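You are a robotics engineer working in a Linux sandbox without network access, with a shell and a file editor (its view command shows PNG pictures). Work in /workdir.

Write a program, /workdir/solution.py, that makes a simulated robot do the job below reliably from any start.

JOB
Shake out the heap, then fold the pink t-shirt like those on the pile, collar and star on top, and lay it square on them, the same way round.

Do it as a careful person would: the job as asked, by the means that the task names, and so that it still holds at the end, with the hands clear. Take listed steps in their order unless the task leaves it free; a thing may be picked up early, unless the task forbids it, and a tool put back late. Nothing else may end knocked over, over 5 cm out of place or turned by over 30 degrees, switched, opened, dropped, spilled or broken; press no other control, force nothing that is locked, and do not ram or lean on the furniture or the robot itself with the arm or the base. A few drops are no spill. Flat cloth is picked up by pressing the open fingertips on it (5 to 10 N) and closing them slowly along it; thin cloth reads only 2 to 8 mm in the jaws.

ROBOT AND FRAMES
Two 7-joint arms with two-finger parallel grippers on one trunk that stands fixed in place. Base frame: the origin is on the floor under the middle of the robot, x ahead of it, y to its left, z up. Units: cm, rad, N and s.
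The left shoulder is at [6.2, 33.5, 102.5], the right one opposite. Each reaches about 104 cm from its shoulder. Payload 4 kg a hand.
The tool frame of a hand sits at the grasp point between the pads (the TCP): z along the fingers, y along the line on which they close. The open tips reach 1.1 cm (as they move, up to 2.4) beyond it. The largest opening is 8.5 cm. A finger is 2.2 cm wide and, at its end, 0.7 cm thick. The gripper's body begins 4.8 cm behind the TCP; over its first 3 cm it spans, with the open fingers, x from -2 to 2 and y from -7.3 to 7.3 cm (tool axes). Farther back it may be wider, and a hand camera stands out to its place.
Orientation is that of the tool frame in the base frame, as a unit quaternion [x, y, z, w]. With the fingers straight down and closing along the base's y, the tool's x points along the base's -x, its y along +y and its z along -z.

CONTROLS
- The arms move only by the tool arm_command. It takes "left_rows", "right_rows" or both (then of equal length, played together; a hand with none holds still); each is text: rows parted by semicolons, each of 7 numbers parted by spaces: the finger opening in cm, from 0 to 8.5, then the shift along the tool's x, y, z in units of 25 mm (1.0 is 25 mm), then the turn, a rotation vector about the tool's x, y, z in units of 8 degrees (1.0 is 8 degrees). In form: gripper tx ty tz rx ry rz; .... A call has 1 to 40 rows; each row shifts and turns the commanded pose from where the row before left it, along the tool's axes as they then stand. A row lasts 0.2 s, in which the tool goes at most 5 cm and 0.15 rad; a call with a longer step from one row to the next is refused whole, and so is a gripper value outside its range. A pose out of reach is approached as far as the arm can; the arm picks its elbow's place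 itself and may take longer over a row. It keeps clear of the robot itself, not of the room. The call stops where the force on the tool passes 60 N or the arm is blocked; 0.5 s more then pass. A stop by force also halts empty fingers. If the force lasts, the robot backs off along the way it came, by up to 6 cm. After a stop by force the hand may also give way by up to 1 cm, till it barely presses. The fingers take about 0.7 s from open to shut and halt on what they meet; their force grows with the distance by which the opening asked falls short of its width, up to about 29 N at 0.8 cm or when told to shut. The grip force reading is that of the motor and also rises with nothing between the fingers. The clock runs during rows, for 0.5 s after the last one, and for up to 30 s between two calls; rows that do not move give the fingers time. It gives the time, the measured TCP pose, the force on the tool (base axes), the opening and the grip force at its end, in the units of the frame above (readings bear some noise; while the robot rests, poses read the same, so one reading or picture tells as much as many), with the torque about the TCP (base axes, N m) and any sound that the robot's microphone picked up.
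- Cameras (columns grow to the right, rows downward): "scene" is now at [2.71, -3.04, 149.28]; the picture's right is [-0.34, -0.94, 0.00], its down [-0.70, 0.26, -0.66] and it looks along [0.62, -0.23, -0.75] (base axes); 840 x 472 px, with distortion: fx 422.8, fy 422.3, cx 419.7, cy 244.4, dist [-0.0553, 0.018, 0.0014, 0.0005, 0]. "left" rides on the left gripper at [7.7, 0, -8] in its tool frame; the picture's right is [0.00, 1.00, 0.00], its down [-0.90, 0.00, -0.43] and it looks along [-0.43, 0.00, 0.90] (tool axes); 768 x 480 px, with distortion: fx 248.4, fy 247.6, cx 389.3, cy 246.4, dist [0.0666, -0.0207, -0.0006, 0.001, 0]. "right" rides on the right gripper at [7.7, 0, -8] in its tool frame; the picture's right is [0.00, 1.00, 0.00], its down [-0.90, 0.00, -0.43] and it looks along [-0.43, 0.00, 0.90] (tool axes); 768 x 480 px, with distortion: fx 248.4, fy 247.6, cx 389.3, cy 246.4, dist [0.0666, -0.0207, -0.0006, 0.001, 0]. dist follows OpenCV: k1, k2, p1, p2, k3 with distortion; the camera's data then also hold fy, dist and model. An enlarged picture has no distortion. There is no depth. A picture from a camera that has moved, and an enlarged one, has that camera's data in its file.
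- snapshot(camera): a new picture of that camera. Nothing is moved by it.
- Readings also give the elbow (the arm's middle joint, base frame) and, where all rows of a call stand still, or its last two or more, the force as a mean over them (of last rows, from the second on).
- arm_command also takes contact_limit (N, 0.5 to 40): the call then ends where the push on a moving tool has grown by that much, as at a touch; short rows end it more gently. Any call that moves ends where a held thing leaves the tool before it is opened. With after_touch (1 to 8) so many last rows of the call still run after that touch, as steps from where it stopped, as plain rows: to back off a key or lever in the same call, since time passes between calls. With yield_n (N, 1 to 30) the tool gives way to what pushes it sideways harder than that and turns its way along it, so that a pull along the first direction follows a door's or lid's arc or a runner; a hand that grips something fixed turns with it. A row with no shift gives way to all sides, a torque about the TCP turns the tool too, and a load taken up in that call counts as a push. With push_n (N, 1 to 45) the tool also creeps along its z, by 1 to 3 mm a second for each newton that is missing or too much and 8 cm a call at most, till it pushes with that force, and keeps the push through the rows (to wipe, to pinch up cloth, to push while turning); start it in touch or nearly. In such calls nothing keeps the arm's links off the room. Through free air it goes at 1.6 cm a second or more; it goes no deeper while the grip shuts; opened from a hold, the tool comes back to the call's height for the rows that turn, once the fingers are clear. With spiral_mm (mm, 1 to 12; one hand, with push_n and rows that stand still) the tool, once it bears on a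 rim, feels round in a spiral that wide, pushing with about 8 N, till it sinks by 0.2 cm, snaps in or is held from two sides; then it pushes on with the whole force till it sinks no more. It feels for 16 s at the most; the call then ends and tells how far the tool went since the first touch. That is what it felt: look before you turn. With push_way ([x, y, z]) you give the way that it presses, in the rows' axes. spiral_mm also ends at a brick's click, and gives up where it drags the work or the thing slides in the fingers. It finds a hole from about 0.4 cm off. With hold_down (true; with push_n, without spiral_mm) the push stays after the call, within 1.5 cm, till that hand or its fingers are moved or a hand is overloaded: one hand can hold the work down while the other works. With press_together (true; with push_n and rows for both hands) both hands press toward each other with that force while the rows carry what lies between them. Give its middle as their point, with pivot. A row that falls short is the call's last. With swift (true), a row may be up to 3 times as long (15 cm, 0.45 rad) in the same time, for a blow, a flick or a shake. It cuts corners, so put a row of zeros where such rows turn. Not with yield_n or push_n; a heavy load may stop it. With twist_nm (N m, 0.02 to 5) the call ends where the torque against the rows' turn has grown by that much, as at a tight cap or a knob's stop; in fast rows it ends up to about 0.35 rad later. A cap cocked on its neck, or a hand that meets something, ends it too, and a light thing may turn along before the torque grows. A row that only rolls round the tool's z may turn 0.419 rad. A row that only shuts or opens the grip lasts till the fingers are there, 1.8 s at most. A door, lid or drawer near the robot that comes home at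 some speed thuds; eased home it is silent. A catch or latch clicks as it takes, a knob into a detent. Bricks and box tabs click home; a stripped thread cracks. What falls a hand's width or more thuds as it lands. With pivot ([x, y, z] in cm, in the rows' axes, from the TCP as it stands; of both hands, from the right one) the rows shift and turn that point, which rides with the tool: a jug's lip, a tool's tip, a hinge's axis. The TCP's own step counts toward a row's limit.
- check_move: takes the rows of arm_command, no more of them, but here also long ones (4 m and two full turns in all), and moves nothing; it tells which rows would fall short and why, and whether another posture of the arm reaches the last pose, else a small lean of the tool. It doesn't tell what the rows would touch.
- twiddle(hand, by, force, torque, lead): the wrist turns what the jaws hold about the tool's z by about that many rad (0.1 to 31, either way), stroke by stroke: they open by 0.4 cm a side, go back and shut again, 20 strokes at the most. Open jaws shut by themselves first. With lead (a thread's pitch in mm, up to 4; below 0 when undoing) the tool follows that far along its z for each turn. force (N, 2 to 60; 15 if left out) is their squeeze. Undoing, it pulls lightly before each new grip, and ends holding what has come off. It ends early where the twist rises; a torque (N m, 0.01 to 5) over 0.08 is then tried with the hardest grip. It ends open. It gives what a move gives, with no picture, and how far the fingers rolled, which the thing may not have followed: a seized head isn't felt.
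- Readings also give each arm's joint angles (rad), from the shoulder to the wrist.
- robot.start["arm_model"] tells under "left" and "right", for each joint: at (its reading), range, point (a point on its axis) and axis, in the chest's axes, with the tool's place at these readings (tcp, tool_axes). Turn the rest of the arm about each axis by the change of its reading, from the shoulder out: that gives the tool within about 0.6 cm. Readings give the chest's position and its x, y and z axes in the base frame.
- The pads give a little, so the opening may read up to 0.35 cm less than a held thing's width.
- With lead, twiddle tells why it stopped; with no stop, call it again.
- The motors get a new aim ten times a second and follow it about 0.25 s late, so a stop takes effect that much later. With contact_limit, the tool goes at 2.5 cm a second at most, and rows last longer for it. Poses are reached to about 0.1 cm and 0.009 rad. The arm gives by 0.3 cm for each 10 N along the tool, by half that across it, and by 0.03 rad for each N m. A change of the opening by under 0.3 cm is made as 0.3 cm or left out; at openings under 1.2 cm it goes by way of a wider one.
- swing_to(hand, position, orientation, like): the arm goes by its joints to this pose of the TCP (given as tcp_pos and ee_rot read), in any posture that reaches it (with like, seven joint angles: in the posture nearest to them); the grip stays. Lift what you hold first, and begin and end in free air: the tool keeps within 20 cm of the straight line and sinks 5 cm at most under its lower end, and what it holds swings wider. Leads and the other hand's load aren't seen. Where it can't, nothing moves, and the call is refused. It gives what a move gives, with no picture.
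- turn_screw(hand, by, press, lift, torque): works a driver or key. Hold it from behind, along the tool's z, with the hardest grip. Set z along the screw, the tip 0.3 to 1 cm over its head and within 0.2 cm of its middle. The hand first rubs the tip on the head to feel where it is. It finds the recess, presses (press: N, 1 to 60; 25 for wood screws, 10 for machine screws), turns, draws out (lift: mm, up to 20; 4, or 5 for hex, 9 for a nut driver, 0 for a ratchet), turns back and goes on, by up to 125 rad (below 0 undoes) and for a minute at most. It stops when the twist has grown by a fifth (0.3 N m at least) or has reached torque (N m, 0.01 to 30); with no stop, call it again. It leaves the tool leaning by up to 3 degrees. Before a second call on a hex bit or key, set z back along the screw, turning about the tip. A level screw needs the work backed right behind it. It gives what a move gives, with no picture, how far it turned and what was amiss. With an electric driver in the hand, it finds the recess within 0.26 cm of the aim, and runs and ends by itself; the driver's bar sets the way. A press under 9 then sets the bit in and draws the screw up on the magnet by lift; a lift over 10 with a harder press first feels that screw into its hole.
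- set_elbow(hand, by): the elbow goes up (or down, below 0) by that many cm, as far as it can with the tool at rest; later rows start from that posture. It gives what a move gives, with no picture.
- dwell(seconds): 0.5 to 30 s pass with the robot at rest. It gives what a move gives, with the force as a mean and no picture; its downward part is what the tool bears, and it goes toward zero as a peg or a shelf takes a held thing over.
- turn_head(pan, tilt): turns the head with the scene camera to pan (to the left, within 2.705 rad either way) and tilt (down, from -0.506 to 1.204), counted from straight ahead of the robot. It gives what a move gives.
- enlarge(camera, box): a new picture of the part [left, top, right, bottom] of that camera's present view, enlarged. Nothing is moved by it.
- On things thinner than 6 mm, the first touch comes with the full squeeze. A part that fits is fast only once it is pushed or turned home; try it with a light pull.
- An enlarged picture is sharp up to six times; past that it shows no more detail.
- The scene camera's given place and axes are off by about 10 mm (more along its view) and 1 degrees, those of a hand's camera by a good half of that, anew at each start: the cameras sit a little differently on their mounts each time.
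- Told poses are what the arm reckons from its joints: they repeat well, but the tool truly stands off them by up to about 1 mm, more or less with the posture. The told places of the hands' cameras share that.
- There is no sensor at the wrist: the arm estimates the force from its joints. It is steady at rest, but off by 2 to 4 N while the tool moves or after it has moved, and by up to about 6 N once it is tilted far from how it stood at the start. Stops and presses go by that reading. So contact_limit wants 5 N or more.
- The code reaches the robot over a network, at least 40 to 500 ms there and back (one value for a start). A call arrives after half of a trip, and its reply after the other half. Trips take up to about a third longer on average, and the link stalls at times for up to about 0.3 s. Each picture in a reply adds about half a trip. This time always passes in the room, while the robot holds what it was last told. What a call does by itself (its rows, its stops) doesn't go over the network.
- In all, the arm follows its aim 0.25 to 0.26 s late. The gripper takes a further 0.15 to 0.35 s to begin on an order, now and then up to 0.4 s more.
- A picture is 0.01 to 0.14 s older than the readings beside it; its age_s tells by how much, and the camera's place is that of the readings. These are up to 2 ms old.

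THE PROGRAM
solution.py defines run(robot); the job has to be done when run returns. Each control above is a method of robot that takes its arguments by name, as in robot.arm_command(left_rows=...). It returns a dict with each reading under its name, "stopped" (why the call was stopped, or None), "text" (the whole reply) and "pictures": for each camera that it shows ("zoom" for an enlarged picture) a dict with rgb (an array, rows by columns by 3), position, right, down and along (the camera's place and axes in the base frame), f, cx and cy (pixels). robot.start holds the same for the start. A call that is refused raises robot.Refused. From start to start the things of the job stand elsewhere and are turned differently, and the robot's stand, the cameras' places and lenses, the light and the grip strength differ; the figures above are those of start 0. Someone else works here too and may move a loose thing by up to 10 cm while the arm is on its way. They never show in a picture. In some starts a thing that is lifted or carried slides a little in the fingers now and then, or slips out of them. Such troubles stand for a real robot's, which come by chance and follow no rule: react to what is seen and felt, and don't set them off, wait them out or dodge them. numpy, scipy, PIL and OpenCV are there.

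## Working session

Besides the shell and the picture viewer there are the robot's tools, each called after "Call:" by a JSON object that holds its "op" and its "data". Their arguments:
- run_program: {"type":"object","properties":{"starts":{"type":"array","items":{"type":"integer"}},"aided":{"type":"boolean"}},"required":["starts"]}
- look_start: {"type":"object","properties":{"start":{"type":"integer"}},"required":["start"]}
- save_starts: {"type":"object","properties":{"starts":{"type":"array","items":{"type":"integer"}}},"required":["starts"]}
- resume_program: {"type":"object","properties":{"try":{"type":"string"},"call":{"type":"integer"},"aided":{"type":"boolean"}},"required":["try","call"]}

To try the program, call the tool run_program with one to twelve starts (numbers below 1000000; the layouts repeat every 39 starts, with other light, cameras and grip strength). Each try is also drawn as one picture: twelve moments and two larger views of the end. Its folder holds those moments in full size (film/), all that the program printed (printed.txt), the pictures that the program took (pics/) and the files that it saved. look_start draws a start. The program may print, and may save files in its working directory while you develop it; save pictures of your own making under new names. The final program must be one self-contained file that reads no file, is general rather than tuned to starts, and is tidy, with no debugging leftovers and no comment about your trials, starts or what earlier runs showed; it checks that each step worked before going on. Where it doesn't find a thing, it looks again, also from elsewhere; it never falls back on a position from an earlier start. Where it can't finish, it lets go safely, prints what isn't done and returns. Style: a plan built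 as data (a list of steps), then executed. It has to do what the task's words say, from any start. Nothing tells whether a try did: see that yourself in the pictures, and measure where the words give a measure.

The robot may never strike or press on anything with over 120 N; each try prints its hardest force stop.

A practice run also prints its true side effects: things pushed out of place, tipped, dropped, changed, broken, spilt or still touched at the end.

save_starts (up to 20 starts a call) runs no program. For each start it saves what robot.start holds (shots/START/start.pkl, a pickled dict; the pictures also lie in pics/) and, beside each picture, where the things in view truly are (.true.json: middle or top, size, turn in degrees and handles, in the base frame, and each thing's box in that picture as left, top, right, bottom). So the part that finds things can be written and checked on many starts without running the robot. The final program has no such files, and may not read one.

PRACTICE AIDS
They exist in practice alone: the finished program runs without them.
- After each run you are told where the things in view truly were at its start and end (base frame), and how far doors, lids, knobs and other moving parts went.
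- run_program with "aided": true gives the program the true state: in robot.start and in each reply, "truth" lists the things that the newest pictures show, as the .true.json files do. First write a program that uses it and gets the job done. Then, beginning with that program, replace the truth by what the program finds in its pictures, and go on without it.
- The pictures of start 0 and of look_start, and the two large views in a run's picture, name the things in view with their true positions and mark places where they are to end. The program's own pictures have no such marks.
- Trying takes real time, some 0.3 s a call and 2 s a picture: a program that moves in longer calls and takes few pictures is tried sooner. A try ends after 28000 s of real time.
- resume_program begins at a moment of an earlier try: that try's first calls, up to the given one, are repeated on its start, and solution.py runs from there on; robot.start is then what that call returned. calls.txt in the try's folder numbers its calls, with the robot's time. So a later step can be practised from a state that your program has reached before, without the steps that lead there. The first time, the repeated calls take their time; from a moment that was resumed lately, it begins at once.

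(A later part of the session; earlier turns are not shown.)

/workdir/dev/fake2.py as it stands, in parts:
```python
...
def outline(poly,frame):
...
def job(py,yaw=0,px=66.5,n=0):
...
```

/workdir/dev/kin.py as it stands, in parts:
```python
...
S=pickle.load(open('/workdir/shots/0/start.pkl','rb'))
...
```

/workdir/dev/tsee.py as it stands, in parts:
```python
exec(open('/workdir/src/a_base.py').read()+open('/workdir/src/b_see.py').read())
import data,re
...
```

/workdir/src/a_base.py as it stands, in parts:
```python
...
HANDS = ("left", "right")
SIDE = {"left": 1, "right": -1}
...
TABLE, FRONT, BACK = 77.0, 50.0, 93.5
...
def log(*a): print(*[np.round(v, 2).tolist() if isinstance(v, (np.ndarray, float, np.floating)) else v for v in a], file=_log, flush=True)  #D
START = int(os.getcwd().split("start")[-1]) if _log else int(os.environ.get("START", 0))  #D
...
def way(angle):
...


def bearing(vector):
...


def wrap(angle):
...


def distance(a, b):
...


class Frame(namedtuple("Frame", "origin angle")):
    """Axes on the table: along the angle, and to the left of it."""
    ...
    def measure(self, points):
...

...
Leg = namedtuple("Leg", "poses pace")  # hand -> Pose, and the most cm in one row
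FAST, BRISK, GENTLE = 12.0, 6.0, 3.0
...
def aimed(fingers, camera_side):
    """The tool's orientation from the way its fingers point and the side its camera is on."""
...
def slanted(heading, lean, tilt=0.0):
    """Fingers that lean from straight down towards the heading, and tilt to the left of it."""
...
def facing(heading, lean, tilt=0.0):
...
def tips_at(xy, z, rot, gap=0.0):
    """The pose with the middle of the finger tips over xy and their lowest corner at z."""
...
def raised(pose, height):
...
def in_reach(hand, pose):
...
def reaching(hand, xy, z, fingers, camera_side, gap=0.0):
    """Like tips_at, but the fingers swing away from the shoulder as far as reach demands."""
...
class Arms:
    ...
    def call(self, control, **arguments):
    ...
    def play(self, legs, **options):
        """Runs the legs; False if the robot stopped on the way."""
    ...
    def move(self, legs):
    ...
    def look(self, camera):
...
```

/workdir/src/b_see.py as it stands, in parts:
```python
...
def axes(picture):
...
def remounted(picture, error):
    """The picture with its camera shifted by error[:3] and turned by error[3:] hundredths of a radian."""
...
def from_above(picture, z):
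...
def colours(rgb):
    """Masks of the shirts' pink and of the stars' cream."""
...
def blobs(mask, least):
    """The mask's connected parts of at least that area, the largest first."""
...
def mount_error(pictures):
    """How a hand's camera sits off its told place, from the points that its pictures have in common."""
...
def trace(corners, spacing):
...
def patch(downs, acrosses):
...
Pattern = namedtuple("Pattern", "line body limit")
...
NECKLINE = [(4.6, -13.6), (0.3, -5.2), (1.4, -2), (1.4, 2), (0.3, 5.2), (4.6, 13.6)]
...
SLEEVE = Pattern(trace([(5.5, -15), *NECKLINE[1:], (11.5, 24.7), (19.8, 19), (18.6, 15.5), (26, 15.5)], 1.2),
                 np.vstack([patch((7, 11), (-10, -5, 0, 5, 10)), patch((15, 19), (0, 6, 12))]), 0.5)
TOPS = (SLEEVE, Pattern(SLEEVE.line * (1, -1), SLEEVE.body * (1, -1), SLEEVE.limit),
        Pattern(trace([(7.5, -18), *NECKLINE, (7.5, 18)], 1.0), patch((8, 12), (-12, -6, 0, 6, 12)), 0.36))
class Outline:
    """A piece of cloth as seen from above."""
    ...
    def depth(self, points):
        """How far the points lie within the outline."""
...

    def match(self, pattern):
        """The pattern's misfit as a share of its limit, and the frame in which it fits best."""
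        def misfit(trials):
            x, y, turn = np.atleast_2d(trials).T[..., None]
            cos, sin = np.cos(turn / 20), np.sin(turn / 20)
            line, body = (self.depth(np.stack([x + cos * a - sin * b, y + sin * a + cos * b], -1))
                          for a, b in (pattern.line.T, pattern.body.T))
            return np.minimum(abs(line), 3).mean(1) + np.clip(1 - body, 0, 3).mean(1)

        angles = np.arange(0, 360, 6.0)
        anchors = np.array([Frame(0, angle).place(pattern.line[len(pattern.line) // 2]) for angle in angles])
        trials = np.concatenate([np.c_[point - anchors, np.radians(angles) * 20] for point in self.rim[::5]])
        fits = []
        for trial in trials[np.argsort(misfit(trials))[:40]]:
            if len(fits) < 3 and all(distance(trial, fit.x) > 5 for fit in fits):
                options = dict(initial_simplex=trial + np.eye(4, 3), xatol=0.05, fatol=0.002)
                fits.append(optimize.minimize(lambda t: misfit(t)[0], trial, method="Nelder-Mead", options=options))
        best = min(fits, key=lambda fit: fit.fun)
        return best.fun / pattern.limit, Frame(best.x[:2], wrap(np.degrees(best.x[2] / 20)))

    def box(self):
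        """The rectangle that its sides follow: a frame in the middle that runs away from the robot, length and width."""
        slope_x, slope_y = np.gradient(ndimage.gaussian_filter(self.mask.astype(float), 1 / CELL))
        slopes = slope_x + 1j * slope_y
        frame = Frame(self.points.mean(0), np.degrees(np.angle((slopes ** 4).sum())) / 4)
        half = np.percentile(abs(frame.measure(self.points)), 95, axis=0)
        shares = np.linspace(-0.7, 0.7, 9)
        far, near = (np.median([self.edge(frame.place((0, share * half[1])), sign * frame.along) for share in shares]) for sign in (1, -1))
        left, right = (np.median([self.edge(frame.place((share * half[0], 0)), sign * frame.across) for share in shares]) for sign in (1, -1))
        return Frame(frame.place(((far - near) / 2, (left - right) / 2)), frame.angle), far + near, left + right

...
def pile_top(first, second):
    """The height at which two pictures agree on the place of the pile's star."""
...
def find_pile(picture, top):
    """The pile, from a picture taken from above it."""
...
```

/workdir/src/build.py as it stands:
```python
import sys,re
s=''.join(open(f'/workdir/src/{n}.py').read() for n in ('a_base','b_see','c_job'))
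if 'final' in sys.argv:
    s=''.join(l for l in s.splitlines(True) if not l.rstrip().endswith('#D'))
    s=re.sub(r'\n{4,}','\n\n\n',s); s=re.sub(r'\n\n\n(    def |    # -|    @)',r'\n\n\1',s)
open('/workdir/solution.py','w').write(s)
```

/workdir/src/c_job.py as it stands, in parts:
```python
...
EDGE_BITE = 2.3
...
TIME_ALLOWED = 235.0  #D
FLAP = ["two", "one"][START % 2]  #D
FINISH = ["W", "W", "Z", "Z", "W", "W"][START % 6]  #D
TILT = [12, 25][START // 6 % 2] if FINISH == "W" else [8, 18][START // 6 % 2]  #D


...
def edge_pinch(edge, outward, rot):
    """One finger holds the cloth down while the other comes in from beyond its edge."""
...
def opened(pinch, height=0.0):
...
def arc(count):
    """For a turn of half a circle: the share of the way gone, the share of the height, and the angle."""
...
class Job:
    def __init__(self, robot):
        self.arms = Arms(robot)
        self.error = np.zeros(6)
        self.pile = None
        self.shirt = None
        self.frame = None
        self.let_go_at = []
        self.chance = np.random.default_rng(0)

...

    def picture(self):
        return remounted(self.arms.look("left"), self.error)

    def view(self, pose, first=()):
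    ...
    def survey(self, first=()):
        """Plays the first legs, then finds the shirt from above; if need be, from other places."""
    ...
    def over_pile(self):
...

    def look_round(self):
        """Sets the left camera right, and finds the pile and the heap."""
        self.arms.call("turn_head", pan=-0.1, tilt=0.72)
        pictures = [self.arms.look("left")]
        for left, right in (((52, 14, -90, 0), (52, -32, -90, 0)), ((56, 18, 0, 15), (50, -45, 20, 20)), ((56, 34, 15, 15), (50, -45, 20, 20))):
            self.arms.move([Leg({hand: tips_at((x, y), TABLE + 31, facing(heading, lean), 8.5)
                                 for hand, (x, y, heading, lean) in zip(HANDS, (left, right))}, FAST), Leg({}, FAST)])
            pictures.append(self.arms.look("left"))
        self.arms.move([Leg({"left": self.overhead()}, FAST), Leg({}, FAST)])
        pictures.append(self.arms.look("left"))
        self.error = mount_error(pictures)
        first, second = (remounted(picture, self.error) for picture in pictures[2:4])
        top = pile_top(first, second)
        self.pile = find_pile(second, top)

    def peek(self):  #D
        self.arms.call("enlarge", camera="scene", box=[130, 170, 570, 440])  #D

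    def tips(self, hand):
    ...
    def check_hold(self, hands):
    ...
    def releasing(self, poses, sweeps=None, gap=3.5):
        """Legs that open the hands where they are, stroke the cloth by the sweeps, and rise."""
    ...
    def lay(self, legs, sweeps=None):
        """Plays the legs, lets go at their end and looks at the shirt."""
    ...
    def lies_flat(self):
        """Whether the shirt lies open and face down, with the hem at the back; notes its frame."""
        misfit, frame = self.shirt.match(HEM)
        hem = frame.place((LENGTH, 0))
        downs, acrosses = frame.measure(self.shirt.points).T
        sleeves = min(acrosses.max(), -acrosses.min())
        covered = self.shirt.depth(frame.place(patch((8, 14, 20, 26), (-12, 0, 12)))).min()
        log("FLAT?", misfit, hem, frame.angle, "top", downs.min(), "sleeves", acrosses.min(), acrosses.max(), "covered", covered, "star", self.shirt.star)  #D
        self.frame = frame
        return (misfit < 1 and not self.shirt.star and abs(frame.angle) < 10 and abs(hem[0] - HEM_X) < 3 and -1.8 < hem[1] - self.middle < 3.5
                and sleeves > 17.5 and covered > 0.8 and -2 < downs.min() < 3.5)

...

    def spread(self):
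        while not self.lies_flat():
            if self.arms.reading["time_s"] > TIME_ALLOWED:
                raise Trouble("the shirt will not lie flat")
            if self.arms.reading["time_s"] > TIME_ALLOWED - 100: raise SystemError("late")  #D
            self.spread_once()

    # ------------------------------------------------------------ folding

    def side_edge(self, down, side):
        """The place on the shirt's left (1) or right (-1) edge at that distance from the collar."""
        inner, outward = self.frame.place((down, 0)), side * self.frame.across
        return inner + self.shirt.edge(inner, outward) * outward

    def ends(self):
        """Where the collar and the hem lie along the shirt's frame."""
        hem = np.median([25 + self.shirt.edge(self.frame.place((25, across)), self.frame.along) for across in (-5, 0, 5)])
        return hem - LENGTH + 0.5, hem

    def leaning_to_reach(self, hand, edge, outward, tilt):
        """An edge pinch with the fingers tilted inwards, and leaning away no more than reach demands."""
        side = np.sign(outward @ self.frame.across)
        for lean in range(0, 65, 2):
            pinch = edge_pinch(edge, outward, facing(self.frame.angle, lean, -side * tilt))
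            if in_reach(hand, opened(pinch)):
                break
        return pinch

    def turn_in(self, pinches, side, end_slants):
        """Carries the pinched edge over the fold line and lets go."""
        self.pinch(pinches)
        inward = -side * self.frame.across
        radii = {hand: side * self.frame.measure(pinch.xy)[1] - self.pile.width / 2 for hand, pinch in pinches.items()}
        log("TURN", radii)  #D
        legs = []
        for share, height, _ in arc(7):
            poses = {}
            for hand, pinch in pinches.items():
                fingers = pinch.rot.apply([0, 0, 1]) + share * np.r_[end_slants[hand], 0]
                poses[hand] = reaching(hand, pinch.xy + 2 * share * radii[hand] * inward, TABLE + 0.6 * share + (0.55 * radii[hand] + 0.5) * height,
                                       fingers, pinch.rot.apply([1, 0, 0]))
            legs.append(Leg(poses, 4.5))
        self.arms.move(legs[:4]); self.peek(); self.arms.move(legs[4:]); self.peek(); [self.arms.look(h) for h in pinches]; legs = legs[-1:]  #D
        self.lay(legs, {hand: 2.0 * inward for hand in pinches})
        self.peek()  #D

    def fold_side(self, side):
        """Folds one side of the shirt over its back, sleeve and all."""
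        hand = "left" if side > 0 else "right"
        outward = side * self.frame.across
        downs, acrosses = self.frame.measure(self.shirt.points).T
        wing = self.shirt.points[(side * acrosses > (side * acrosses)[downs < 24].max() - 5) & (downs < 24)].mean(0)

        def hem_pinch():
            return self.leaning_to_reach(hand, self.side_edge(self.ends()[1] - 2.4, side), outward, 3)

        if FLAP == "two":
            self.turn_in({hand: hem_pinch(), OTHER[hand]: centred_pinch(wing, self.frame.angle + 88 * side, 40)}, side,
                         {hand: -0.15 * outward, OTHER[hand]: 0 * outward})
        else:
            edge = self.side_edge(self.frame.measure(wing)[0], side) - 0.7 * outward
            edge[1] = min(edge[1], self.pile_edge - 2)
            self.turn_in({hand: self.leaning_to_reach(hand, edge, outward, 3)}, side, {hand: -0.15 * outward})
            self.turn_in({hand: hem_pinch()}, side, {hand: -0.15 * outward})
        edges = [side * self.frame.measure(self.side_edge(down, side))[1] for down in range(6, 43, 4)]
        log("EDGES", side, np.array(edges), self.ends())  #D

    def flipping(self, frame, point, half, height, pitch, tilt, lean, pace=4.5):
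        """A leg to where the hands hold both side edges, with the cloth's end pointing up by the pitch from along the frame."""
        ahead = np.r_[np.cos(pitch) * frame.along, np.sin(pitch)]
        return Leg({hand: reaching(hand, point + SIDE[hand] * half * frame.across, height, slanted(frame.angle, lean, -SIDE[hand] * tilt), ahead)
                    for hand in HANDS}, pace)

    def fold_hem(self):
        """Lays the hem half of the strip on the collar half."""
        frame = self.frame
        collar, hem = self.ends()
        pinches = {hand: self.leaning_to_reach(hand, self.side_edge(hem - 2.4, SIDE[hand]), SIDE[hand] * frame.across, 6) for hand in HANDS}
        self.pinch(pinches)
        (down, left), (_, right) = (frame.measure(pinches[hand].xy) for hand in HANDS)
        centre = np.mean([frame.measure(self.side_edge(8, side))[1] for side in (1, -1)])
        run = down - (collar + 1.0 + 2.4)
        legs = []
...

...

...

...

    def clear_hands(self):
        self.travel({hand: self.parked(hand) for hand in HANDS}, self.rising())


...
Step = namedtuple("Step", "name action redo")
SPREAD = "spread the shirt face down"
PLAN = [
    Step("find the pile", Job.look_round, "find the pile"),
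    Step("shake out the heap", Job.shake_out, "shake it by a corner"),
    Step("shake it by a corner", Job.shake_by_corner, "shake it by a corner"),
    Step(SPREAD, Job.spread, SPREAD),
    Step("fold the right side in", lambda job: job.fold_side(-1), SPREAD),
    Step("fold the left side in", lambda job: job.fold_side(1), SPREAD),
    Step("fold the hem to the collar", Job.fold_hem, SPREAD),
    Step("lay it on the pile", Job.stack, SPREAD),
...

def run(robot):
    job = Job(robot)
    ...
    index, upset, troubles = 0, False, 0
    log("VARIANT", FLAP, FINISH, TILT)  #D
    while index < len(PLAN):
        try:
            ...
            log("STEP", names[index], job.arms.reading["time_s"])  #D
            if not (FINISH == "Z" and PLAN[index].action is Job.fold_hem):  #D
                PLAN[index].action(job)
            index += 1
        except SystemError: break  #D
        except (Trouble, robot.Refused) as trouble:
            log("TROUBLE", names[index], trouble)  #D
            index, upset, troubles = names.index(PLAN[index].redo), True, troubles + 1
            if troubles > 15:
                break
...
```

View /workdir/view/a.png

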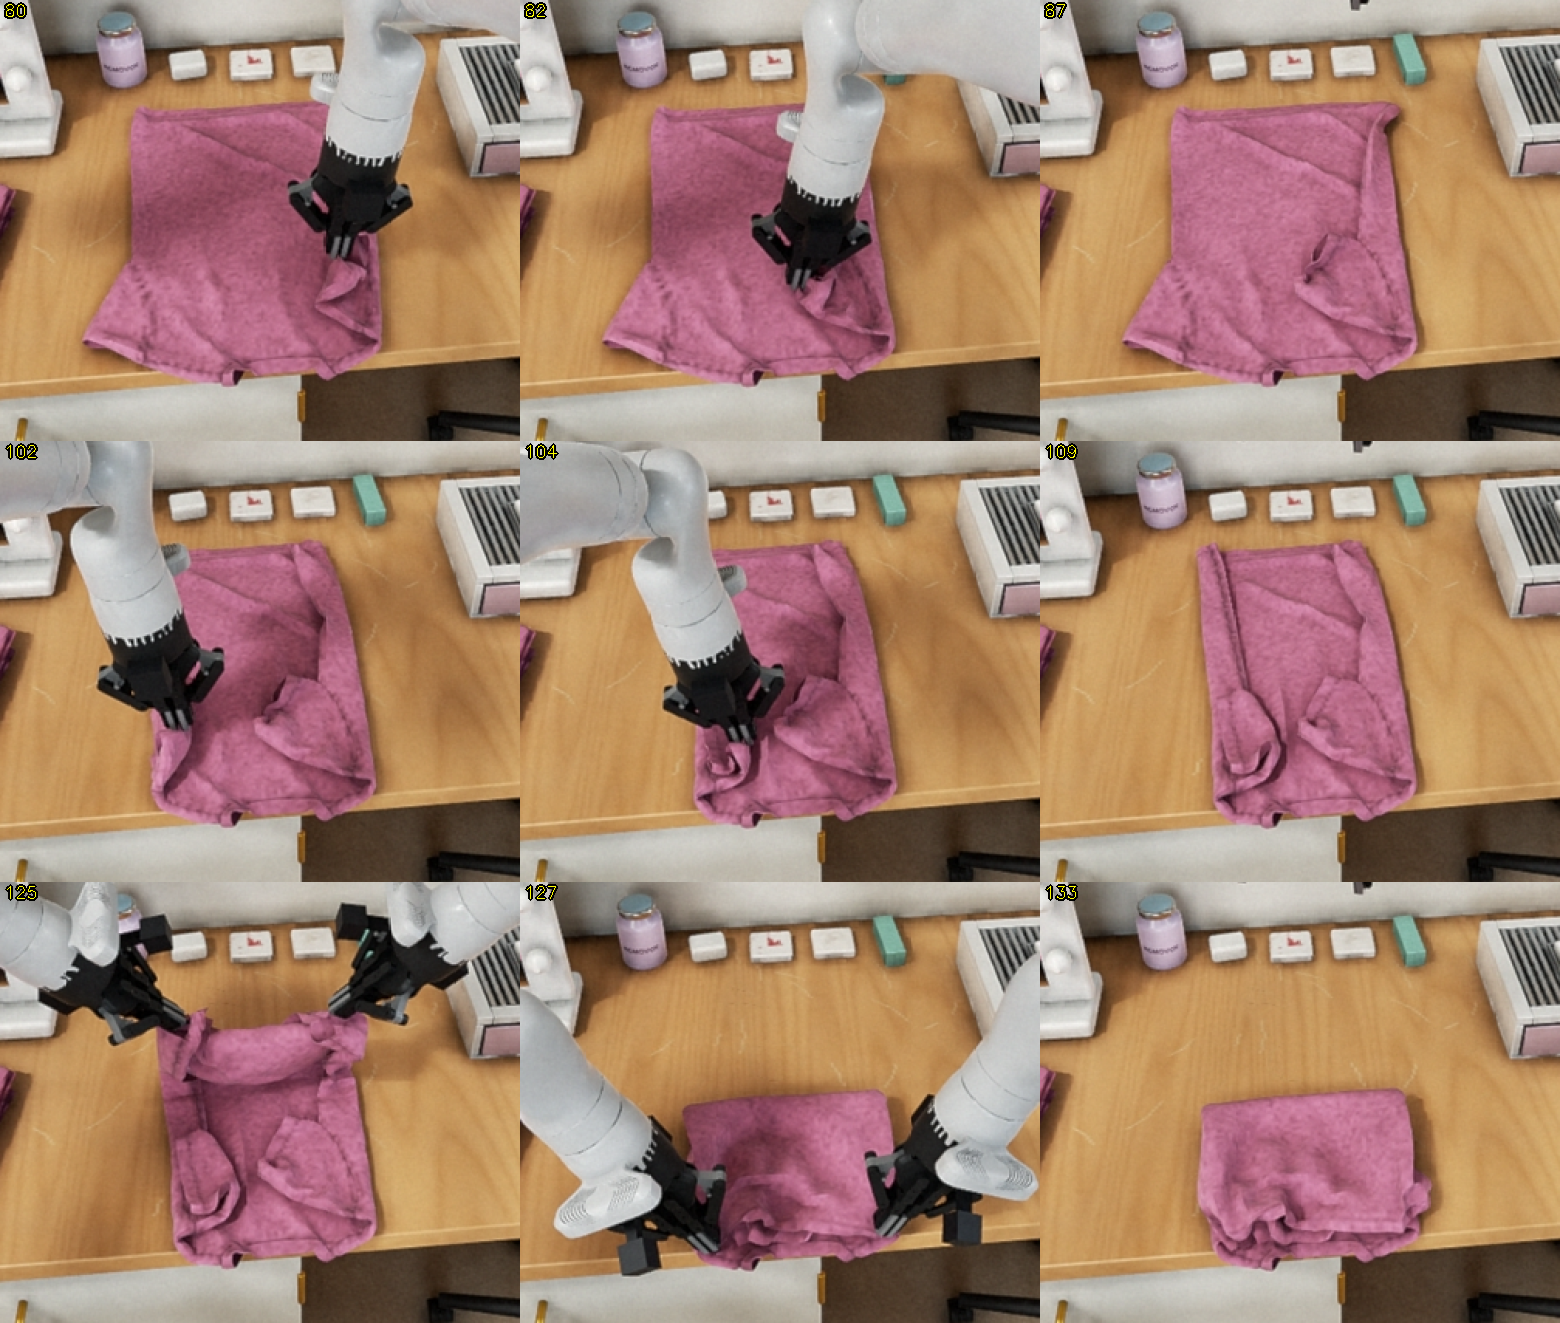

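```bash
cd /workdir; cp -r src src_006; python - <<'EOF'
import re
p='src/c_job.py'; s=open(p).read()
a=s.index('    # ------------------------------------------------------------ folding'); b=s.index('    def clear_hands')
new='''    # ------------------------------------------------------------ folding

    def side_edge(self, down, side):
        """The place on the shirt's left (1) or right (-1) edge at that distance from the collar."""
        inner, outward = self.frame.place((down, 0)), side * self.frame.across
        return inner + self.shirt.edge(inner, outward) * outward

    def half_widths(self, downs, side):
        return np.array([side * self.frame.measure(self.side_edge(down, side))[1] for down in downs])

    def far_end(self, across=0.0):
        """How far from the collar the cloth ends."""
        return np.median([15 + self.shirt.edge(self.frame.place((15, across + step)), self.frame.along) for step in (-2, 0, 2)])

    def side_pinch(self, hand, edge, splay):
        """A pinch of the edge on the hand's own side; the fingers lean no more than reach demands."""
        heading = self.frame.angle - SIDE[hand] * splay
        for lean in range(0, 65, 2):
            pinch = edge_pinch(edge, SIDE[hand] * way(heading + 90), facing(heading, lean, -SIDE[hand] * TILT))
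            if in_reach(hand, opened(pinch)):
                break
        return pinch

    def held_at(self, hand, pinch, across, height):
        """The pose that holds the pinched cloth at that distance from the shirt's middle line."""
        place = self.frame.place((self.frame.measure(pinch.xy)[0], SIDE[hand] * across))
        return reaching(hand, place, TABLE + height, pinch.rot.apply([0, 0, 1]), pinch.rot.apply([1, 0, 0]))

    def turning_in(self, hand, pinch, fold, height):
        """Legs that carry a pinched edge over the fold line, and how far from the middle line they end."""
        radius = SIDE[hand] * self.frame.measure(pinch.xy)[1] - fold
        return [Leg({hand: self.held_at(hand, pinch, fold + radius * (1 - 2 * share), height * share + (0.55 * radius + 0.5) * rise)}, 4.5)
                for share, rise, _ in arc(6)], fold - radius

    def fold_corners(self):
        """Turns the two corners of the hem in."""
        pinches = {hand: self.side_pinch(hand, self.side_edge(self.far_end(12 * SIDE[hand]) - 2.0, SIDE[hand]), 10) for hand in HANDS}
        self.pinch(pinches)
        self.peek()  #D
        legs = []
        for hand in HANDS[::-1]:
            legs += self.turning_in(hand, pinches[hand], self.pile.width / 2 - 1.4, 0.7)[0]
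            legs += self.releasing(legs[-1].poses, {hand: -2.0 * SIDE[hand] * self.frame.across})
            legs.append(Leg({hand: opened(pinches[hand], 13)}, FAST))
        self.survey(legs)
        self.report()  #D

    def flap_edge(self, hand):
        """How far from the middle line the side that the hand is turning in is folded."""
        pink, _ = colours(from_above(self.picture(hand), TABLE + 0.7))
        flap = Outline(blobs(pink, 20)[0])
        starts = self.frame.place(patch((13, 15, 17, 19), (3 * SIDE[hand],)))
        return 3 + np.median([flap.edge(start, SIDE[hand] * self.frame.across) for start in starts])

    def fold_sleeves(self):
        """Folds each side of the shirt over its back by the sleeve."""
        downs, acrosses = self.frame.measure(self.shirt.points).T
        pinches, fold = {}, self.pile.width / 2 - 0.3
        for hand in HANDS:
            out = np.where(downs < 24, SIDE[hand] * acrosses, 0)
            edge = self.side_edge(downs[out > out.max() - 3].mean(), SIDE[hand])
            edge[1] = min(edge[1], self.pile_edge - 1.5)
            pinches[hand] = self.side_pinch(hand, edge, 0)
        self.pinch(pinches)
        self.peek()  #D
        legs = []
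        for hand, height in (("right", 1.0), ("left", 1.6)):
            turn, across = self.turning_in(hand, pinches[hand], fold + 0.5, height)
            self.arms.move(legs + turn)
            for _ in range(3):
                excess = self.flap_edge(hand) - fold
                log("FLAP", hand, across, excess)  #D
                if excess < 0.3:
                    break
                across -= 2 * min(excess, 2.5)
                self.arms.move([Leg({hand: self.held_at(hand, pinches[hand], across, height + rise)}, GENTLE) for rise in (0.6, 0)])
            self.peek()  #D
            legs = self.releasing({hand: self.arms.told[hand]}, {hand: -2.0 * SIDE[hand] * self.frame.across})
            legs.append(Leg({hand: opened(pinches[hand], 13)}, FAST))
        self.survey(legs)
        self.report()  #D

    def report(self):  #D
        self.peek()  #D
        for side in (1, -1): log("EDGES", side, self.half_widths(np.arange(5, self.far_end() - 1, 3.5), side), self.far_end())  #D

    def fold_hem(self):
        """Lays the hem half of the strip on the collar half."""
        frame, grip = self.frame, self.far_end() - 2.2
        pinches = {hand: self.side_pinch(hand, self.side_edge(grip, SIDE[hand]), 15) for hand in HANDS}
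        self.pinch(pinches)
        self.peek()  #D
        run = grip - (HEM_SHORT + 2.2)

        def at(half, share, height, pitch):
            ahead = np.r_[np.cos(pitch) * frame.along, np.sin(pitch)]
            return Leg({hand: reaching(hand, frame.place((grip - share * run, SIDE[hand] * half)), TABLE + height,
                                       slanted(frame.angle, 28 * (1 - share), -SIDE[hand] * (14 + 14 * share + 20 * np.sin(pitch))), ahead)
                        for hand in HANDS}, 5.0)

        half = distance(pinches["left"].xy, pinches["right"].xy) / 2
        self.arms.move([Leg({hand: raised(self.arms.told[hand], 1) for hand in HANDS}, FAST), at(half, 0.02, 3, 0.3)])
        self.arms.play([at(self.pile.width / 2 - 0.7, 0.02, 3, 0.3)._replace(pace=1.0)], contact_limit=5)
        self.check_hold(HANDS)
        log("TAUT", 2 * half, distance(self.tips("left"), self.tips("right")))  #D
        self.peek()  #D
        half = distance(self.tips("left"), self.tips("right")) / 2 - 0.3
        legs = [at(half, share, 1.6 * share + 0.36 * run * rise ** 1.2, np.interp(share, (0, 0.15, 0.5, 0.85, 1), np.radians((10, 45, 105, 165, 180))))
                for share, rise, _ in arc(12)[1:]]
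        self.arms.move(legs[:5]); self.peek(); self.arms.move(legs[5:]); self.peek(); [self.arms.look(h) for h in HANDS]; legs = legs[-1:]  #D
        self.lay(legs, {hand: 2.0 * SIDE[hand] * frame.across for hand in HANDS})
        self.report()  #D
        log("BUNDLE", *self.shirt.box()[0], *self.shirt.box()[1:])  #D

    def stack(self):
        """Lifts the shirt by its fold and lays it on the pile collar first, which turns the star up."""
        frame, length = self.frame, self.far_end()
        self.pile = pile = find_pile(self.view(self.over_pile()), self.pile.top)
        middle = np.mean(self.half_widths((12, 15, 18), 1) - self.half_widths((12, 15, 18), -1)) / 2

        def grip(hand, axes, pitch):
            inward = np.r_[-SIDE[hand] * axes.across, 0]
            down = np.r_[np.sin(np.radians(pitch)) * axes.along, -np.cos(np.radians(pitch))]
            return aimed(down + np.tan(np.radians(SPLAY[hand])) * inward, -inward)

        def at(axes, along, across, height, pitch, pace=4.5):
            return Leg({hand: tips_at(axes.place((along, across + SIDE[hand] * FOLD_GRIP)), height, grip(hand, axes, pitch)) for hand in HANDS}, pace)

        pinches = {}
        for hand in HANDS:
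            across = middle + SIDE[hand] * FOLD_GRIP
            pinches[hand] = edge_pinch(frame.place((self.far_end(across), across)), frame.along, grip(hand, frame, 0))._replace(z=TABLE + 0.35)
        self.pinch(pinches)
        self.peek()  #D
        drop = length - 1.3
        first, last = pile.length / 2 + 1.0, 1.8 - (length - 0.7) / 2
        legs = [at(frame, length - EDGE_BITE, middle, TABLE + 3, 0), at(frame, length - 5, middle, TABLE + 12, 0),
                at(frame, length - 9, middle, pile.top + drop + 3, 20), at(pile.frame, first - 3, 0, pile.top + drop + 3, 60, BRISK)]
        self.arms.move(legs[:3]); self.peek(); [self.arms.look(h) for h in HANDS]; legs = legs[3:]  #D
        self.arms.move(legs + [at(pile.frame, first, 0, pile.top + drop + 2, 60)] + [Leg({}, FAST)] * 2)
        self.check_hold(HANDS)
        self.peek()  #D
        legs = [at(pile.frame, first + (last - first) * np.sin(angle) ** 1.15, 0, pile.top + 0.7 + (drop - 1.7) * np.cos(angle) ** 1.6, 60, GENTLE)
                for angle in np.radians(np.linspace(0, 89.9, 10))]
        self.arms.move(legs[:3]); self.peek(); self.arms.move(legs[3:6]); self.peek(); self.arms.move(legs[6:]); self.peek(); [self.arms.look(h) for h in HANDS]; legs = legs[-1:]  #D
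        picture = self.view(self.over_pile(), legs + self.releasing(legs[-1].poses, {hand: -4.0 * pile.frame.along for hand in HANDS}, 2.5))
        self.peek()  #D
        try: find_pile(picture, pile.top + 1.5)  #D
        except Trouble: log("NO STAR ON PILE")  #D

'''
s=s[:a]+new+s[b:]
s=s.replace('''FLAP = ["two", "one"][START % 2]  #D
FINISH = ["W", "W", "Z", "Z", "W", "W"][START % 6]  #D
TILT = [12, 25][START // 6 % 2] if FINISH == "W" else [8, 18][START // 6 % 2]  #D
''','''TILT = 1.0
HEM_SHORT = 3.0
FOLD_GRIP = 6.0
SPLAY = {"left": 22, "right": 33}
''')
s=s.replace('''    Step("fold the right side in", lambda job: job.fold_side(-1), SPREAD),
    Step("fold the left side in", lambda job: job.fold_side(1), SPREAD),
''','''    Step("turn the hem's corners in", Job.fold_corners, SPREAD),
    Step("fold the sleeves and sides in", Job.fold_sleeves, SPREAD),
''')
s=s.replace('''    log("VARIANT", FLAP, FINISH, TILT)  #D
''','''    if robot.start["time_s"] > 1: index = resumed(job)  #D
''').replace('''            if not (FINISH == "Z" and PLAN[index].action is Job.fold_hem):  #D
                PLAN[index].action(job)
''','''            PLAN[index].action(job)
''').replace('''            log("TROUBLE", names[index], trouble)  #D
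''','''            log("TROUBLE", names[index], trouble)  #D
            if robot.start["time_s"] > 1: job.peek(); break  #D
''')
s=s.replace('''def run(robot):''','''def resumed(job):  #D
    job.look_round(); job.survey(); job.lies_flat(); return 4  #D


def run(robot):''')
# both cameras are set right
s=s.replace("self.error = np.zeros(6)","self.errors = {}")
s=s.replace('''    def picture(self):
        return remounted(self.arms.look("left"), self.error)''','''    def picture(self, hand="left"):
        return remounted(self.arms.look(hand), self.errors[hand])''')
a=s.index('    def look_round'); b=s.index('    def peek')
s=s[:a]+'''    def look_round(self):
        """Sets the hands' cameras right, and finds the pile."""
        self.arms.call("turn_head", pan=-0.1, tilt=0.72)
        unwind = {hand: -90 * SIDE[hand] * np.sign(self.arms.reading[hand + "_joint angles"][6]) for hand in HANDS}
        tour = (((52, 12, unwind["left"], 0), (52, -32, unwind["right"], 0)), ((56, 18, 0, 15), (56, -14, 0, 15)),
                ((56, 34, 15, 15), (58, 2, 40, 25)), ((58, -2, -15, 25), (52, -36, 20, 20)))
        pictures = {hand: [self.arms.look(hand)] for hand in HANDS}
        for stops in tour:
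            self.arms.move([Leg({hand: tips_at((x, y), TABLE + 31, facing(heading, lean), 8.5)
                                 for hand, (x, y, heading, lean) in zip(HANDS, stops)}, FAST), Leg({}, FAST)])
            for hand in HANDS:
                pictures[hand].append(self.arms.look(hand))
        self.errors = {hand: mount_error(pictures[hand]) for hand in HANDS}
        first, second = (remounted(picture, self.errors["left"]) for picture in pictures["left"][2:4])
        self.pile = find_pile(second, pile_top(first, second))

'''+s[b:]
s=s.replace('''        self.frame = frame
        return (misfit''','''        neck = self.shirt.fit(NECK, frame)[1].origin
        self.frame = Frame(neck, bearing(hem - neck))
        log("FRAME", neck, self.frame.angle, distance(hem, neck))  #D
        return (misfit''')
open(p,'w').write(s)

p='src/b_see.py'; s=open(p).read()
a=s.index('    def match(self, pattern)'); b=s.index('    def box(self)')
s=s[:a]+'''    def misfits(self, pattern, trials):
        """The pattern's misfit, as a share of its limit, in each trial frame (x, y, angle in thirds)."""
        x, y, turn = np.atleast_2d(trials).T[..., None]
        cos, sin = np.cos(np.radians(3 * turn)), np.sin(np.radians(3 * turn))
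        line, body = (self.depth(np.stack([x + cos * a - sin * b, y + sin * a + cos * b], -1)) for a, b in (pattern.line.T, pattern.body.T))
        return (np.minimum(abs(line), 3).mean(1) + np.clip(1 - body, 0, 3).mean(1)) / pattern.limit

    def fit(self, pattern, frame):
        """The least misfit of the pattern near that frame, and the frame that has it."""
        start = np.r_[frame.origin, frame.angle / 3]
        best = optimize.minimize(lambda trial: self.misfits(pattern, trial)[0], start, method="Nelder-Mead",
                                 options=dict(initial_simplex=start + np.eye(4, 3), xatol=0.05, fatol=0.004))
        return best.fun, Frame(best.x[:2], wrap(3 * best.x[2]))

    def match(self, pattern):
        """Like fit, but tries the pattern all round the outline."""
        angles = np.arange(0, 360, 6.0)
        anchors = np.array([Frame(0, angle).place(pattern.line[len(pattern.line) // 2]) for angle in angles])
        trials = np.concatenate([np.c_[point - anchors, angles / 3] for point in self.rim[::5]])
        starts = []
        for trial in trials[np.argsort(self.misfits(pattern, trials))[:40]]:
            if all(distance(trial, start) > 5 for start in starts):
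                starts.append(trial)
        return min((self.fit(pattern, Frame(start[:2], 3 * start[2])) for start in starts[:3]), key=lambda fit: fit[0])

'''+s[b:]
s=s.replace('''TOPS = (SLEEVE''','''NECK = Pattern(trace(NECKLINE, 0.7), patch((8, 12), (-6, 0, 6)), 0.4)
TOPS = (SLEEVE''')
open(p,'w').write(s)
EOF
python src/build.py; cat > dev/t4.py <<'EOF'
from fake2 import *
if 'v' not in sys.argv: S.log=lambda *a:None
for py,yaw,px,n in ((24.5,5,65,22),(39,-8,68,0),(39,11,68,13),(25,-11,68,39)):
    sl='tuck'
    print('==',py,yaw); R,J=job(py,yaw,px,n); F=S.Frame(np.array([S.HEM_X-44.5,J.middle]),0)
    J.shirt=outline(body(sl,sl),F); assert J.lies_flat(); t0=R.t; J.flap_edge=lambda h:10.5
    J.queue=[outline(body(sl,sl),F)]; R.tag='corners'; J.fold_corners(); t1=R.t
    J.queue=[outline(body('in','in'),F)]; R.tag='sleeves'; J.fold_sleeves(); t2=R.t
    J.queue=[outline(body('in','in',22.5),F)]; R.tag='hem'; J.fold_hem()
    t3=R.t; R.tag='stack'; J.stack(); J.clear_hands(); print('   times',np.round([t0,t1-t0,t2-t1,t3-t2,R.t-t3]))
EOF
cd dev; python t4.py
```

```text
== 24.5 5
   !!!  IK 0.7 right 4 [56.0, -14.0, 109.0] [3.02, -0.42, 2.37, 1.33, 0.45, 1.3, -0.67]
   !!!  IK 4.5 right 1 [58.0, 2.0, 109.0] [3.02, -0.64, 1.98, 1.26, 0.71, 1.17, -0.32]
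   !!! corners IK 1.4 right 3 [89.0, -22.0, 90.0] [3.02, -1.23, 2.21, 0.56, 0.93, 1.07, -0.19]
   !!! corners room 0.7 right 6 [89.0, -22.0, 80.0] [3.01, -1.33, 2.26, 0.68, 0.98, 0.89, -0.27]
   !!! corners IK 18.8 right 14 [89.0, -7.0, 92.0] [3.02, -1.34, 1.63, 0.6, 1.62, 1.23, -0.51]
   !!! sleeves IK 5.4 right 1 [58.0, -4.0, 81.0] [3.02, -1.29, 1.76, 1.29, 1.24, 1.45, -1.19]
   !!! sleeves IK 11.0 right 1 [58.0, -1.0, 81.0] [3.02, -1.35, 1.68, 1.24, 1.32, 1.52, -1.23]
   !!! sleeves IK 16.5 right 2 [58.0, 2.0, 80.0] [3.02, -1.4, 1.63, 1.2, 1.38, 1.56, -1.26]
   !!! sleeves IK 21.5 right 8 [58.0, 4.0, 92.0] [3.02, -1.23, 1.58, 1.08, 1.25, 1.7, -1.22]
   !!! sleeves gap 1.3 2 [58.0, -14.0, 81.0] [58.0, -26.0, 92.0]
   !!! sleeves IK 3.3 left 8 [58.0, -16.0, 92.0] [0.76, 1.27, 0.56, 0.06, -0.57, 1.85, -0.75]
   !!! sleeves gap -1.1 8 [58.0, -16.0, 92.0] [58.0, -26.0, 92.0]
   !!! hem IK 8.2 right 4 [89.0, -16.0, 90.0] [3.02, -1.39, 1.51, 0.5, 1.62, 1.27, -0.21]
   !!! hem IK 5.2 right 0 [89.0, -14.0, 81.0] [3.02, -1.5, 1.6, 0.63, 1.64, 1.14, -0.33]
   !!! hem q7 3.02 left 11 [53.0, 3.0, 81.0] [0.04, 0.83, -0.46, 1.67, -0.25, 0.54, 3.02]
   !!! hem q7 3.02 left 7 [53.0, 5.0, 82.0] [-0.02, 0.81, -0.49, 1.69, -0.22, 0.57, 3.02]
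   !!! stack IK 21.6 right 5 [73.0, 18.0, 108.0] [3.02, -0.87, 2.14, 1.37, 1.79, 0.37, -3.02]
   !!! stack wrist 0.2 right 4 [71.0, 13.0, 108.0] [3.02, -0.71, 2.35, 1.45, 1.16, 0.2, -2.66]
   !!! stack q7 3.02 right 5 [73.0, 18.0, 108.0] [3.02, -0.87, 2.14, 1.37, 1.79, 0.37, -3.02]
   !!! stack IK 14.5 right 0 [76.0, 18.0, 104.0] [3.02, -1.25, 1.68, 1.3, 2.1, 0.68, -2.87]
   !!! stack q7 3.02 right 3 [70.0, 18.0, 102.0] [3.02, -1.31, 1.57, 1.53, 2.29, 0.87, -3.02]
   !!! stack IK 12.6 right 5 [60.0, 17.0, 93.0] [3.02, -1.67, 1.37, 1.88, 2.64, 1.29, -3.02]
   !!! stack q7 3.02 right 5 [60.0, 17.0, 93.0] [3.02, -1.67, 1.37, 1.88, 2.64, 1.29, -3.02]
   !!! stack IK 14.5 right 4 [55.0, 16.0, 85.0] [3.02, -1.93, 1.42, 2.02, 2.9, 1.42, -3.02]
   !!! stack q7 3.02 right 5 [55.0, 16.0, 84.0] [3.02, -1.96, 1.43, 2.03, 2.93, 1.42, -3.02]
   !!! stack IK 21.2 right 10 [51.0, 16.0, 96.0] [3.02, -1.7, 1.23, 2.14, 2.63, 1.66, -3.02]
   !!! stack q7 3.02 right 10 [51.0, 16.0, 96.0] [3.02, -1.7, 1.23, 2.14, 2.63, 1.66, -3.02]
   times [ 7. 12. 21. 17. 20.]
== 39 -8
   !!! corners gap 3.0 12 [89.0, 11.0, 80.0] [89.0, -3.0, 81.0]
   !!! sleeves gap 2.9 2 [58.0, 15.0, 79.0] [58.0, -1.0, 80.0]
   !!! sleeves gap -0.3 2 [58.0, 15.0, 79.0] [58.0, 2.0, 80.0]
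   !!! sleeves gap -3.2 2 [58.0, 15.0, 79.0] [58.0, 6.0, 80.0]
   !!! sleeves gap -3.7 8 [58.0, 15.0, 79.0] [58.0, 8.0, 92.0]
   !!! sleeves gap 0.7 1 [58.0, -11.0, 82.0] [58.0, -23.0, 92.0]
   !!! sleeves gap -3.2 8 [58.0, -13.0, 92.0] [58.0, -23.0, 92.0]
   !!! hem q7 2.86 right 11 [53.0, -12.0, 81.0] [-0.32, 0.89, -0.74, 1.75, 0.13, 0.56, 2.86]
   !!! hem q7 2.88 right 8 [53.0, -14.0, 85.0] [-0.39, 0.82, -0.78, 1.73, 0.11, 0.66, 2.88]
   !!! stack wrist 0.19 right 3 [71.0, 31.0, 102.0] [1.15, 1.05, 0.67, 0.95, -0.12, 0.19, -2.37]
   !!! stack wrist 0.01 right 5 [62.0, 33.0, 93.0] [1.42, 1.13, 0.87, 1.24, -0.21, 0.01, -2.53]
   !!! stack wrist -0.09 right 5 [56.0, 33.0, 84.0] [1.57, 1.33, 0.97, 1.32, -0.34, -0.09, -2.65]
   !!! stack wrist -0.15 right 11 [52.0, 23.0, 98.0] [1.52, 0.73, 0.76, 1.75, 0.02, -0.15, -2.26]
   !!! stack jump 1.23 right 13 [51.0, 0.0, 103.0] [-0.04, 0.3, -0.75, 2.0, 0.86, 0.15, -1.97]
   times [ 7. 12. 21. 17. 21.]
== 39 11
   !!! corners gap 3.0 12 [89.0, 11.0, 80.0] [89.0, -3.0, 81.0]
   !!! sleeves gap 2.9 2 [58.0, 15.0, 79.0] [58.0, -1.0, 80.0]
   !!! sleeves gap -0.3 2 [58.0, 15.0, 79.0] [58.0, 2.0, 80.0]
   !!! sleeves gap -3.2 2 [58.0, 15.0, 79.0] [58.0, 6.0, 80.0]
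   !!! sleeves gap -3.7 8 [58.0, 15.0, 79.0] [58.0, 8.0, 92.0]
   !!! sleeves gap 0.7 1 [58.0, -11.0, 82.0] [58.0, -23.0, 92.0]
   !!! sleeves gap -3.2 8 [58.0, -13.0, 92.0] [58.0, -23.0, 92.0]
   !!! hem IK 0.4 right 7 [60.0, -12.0, 91.0] [-0.15, 0.71, -0.36, 1.52, -0.45, 0.83, 3.02]
   !!! hem q7 3.02 right 11 [53.0, -12.0, 81.0] [-0.25, 0.84, -0.62, 1.75, -0.06, 0.56, 3.02]
   !!! hem q7 3.02 right 7 [53.0, -14.0, 82.0] [-0.32, 0.83, -0.65, 1.75, -0.04, 0.6, 3.02]
   !!! stack room 0.8 right 8 [79.0, 34.0, 107.0] [0.71, 1.28, 0.15, 0.13, -0.38, 0.61, -1.62]
   !!! stack wrist 0.14 right 3 [73.0, 33.0, 102.0] [0.73, 1.03, -0.05, 0.85, -0.44, 0.14, -1.37]
   !!! stack room 0.8 right 0 [79.0, 34.0, 104.0] [0.71, 1.25, 0.1, 0.3, -0.4, 0.48, -1.54]
   !!! stack wrist -0.3 right 5 [64.0, 31.0, 93.0] [0.68, 0.98, -0.28, 1.32, -0.36, -0.3, -1.32]
   !!! stack wrist -0.61 right 5 [59.0, 30.0, 84.0] [0.69, 1.11, -0.36, 1.5, -0.26, -0.61, -1.38]
   !!! stack IK 0.9 left 9 [52.0, 43.0, 88.0] [-0.39, 0.79, 0.44, 2.5, -2.14, 1.41, 1.27]
   !!! stack wrist -0.69 right 8 [55.0, 29.0, 85.0] [0.72, 1.04, -0.36, 1.62, -0.31, -0.69, -1.38]
   times [ 7. 12. 21. 17. 21.]
== 25 -11
   !!! corners room 0.7 right 6 [89.0, -22.0, 80.0] [0.07, 1.23, -0.17, 0.65, 0.15, 0.78, -0.0]
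   !!! corners gap 2.9 12 [89.0, 7.0, 80.0] [89.0, -7.0, 81.0]
   !!! sleeves gap 2.7 2 [58.0, 11.0, 79.0] [58.0, -4.0, 80.0]
   !!! sleeves gap -0.4 2 [58.0, 11.0, 79.0] [58.0, -1.0, 80.0]
   !!! sleeves gap -3.3 2 [58.0, 11.0, 79.0] [58.0, 2.0, 80.0]
   !!! sleeves gap -3.8 8 [58.0, 11.0, 79.0] [58.0, 4.0, 92.0]
   !!! sleeves gap 1.3 1 [58.0, -14.0, 82.0] [58.0, -26.0, 92.0]
   !!! sleeves gap -2.8 8 [58.0, -16.0, 93.0] [58.0, -26.0, 92.0]
   !!! hem q7 3.02 left 11 [53.0, 3.0, 81.0] [0.04, 0.83, -0.46, 1.67, -0.25, 0.54, 3.02]
   !!! hem q7 3.02 left 7 [53.0, 5.0, 82.0] [-0.02, 0.81, -0.49, 1.69, -0.22, 0.57, 3.02]
   !!! stack wrist 0.04 right 5 [74.0, 16.0, 108.0] [0.97, 0.75, 0.48, 1.29, 0.05, 0.04, -2.29]
   !!! stack wrist -0.12 right 3 [71.0, 17.0, 102.0] [1.09, 0.81, 0.59, 1.45, -0.02, -0.12, -2.32]
   !!! stack wrist -0.32 right 5 [61.0, 19.0, 93.0] [1.38, 0.93, 0.77, 1.69, -0.21, -0.32, -2.38]
   !!! stack wrist -0.47 right 5 [56.0, 20.0, 84.0] [1.51, 1.14, 0.77, 1.77, -0.38, -0.47, -2.44]
   !!! stack IK 1.0 right 13 [51.0, -12.0, 104.0] [0.58, 0.09, 0.37, 2.1, 2.19, -0.44, -3.02]
   !!! stack wrist -1.25 right 16 [50.0, -45.0, 111.0] [0.15, 0.16, 0.71, 1.56, 2.75, -1.25, -2.17]
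   !!! stack q7 3.02 right 13 [51.0, -12.0, 104.0] [0.58, 0.09, 0.37, 2.1, 2.19, -0.44, -3.02]
   !!! stack jump 1.37 right 13 [51.0, -12.0, 104.0] [0.58, 0.09, 0.37, 2.1, 2.19, -0.44, -3.02]
   !!! stack wrist -1.25 right 0 [50.0, -45.0, 111.0] [0.15, 0.16, 0.71, 1.56, 2.75, -1.25, -2.17]
   times [ 7. 12. 21. 17. 20.]
```

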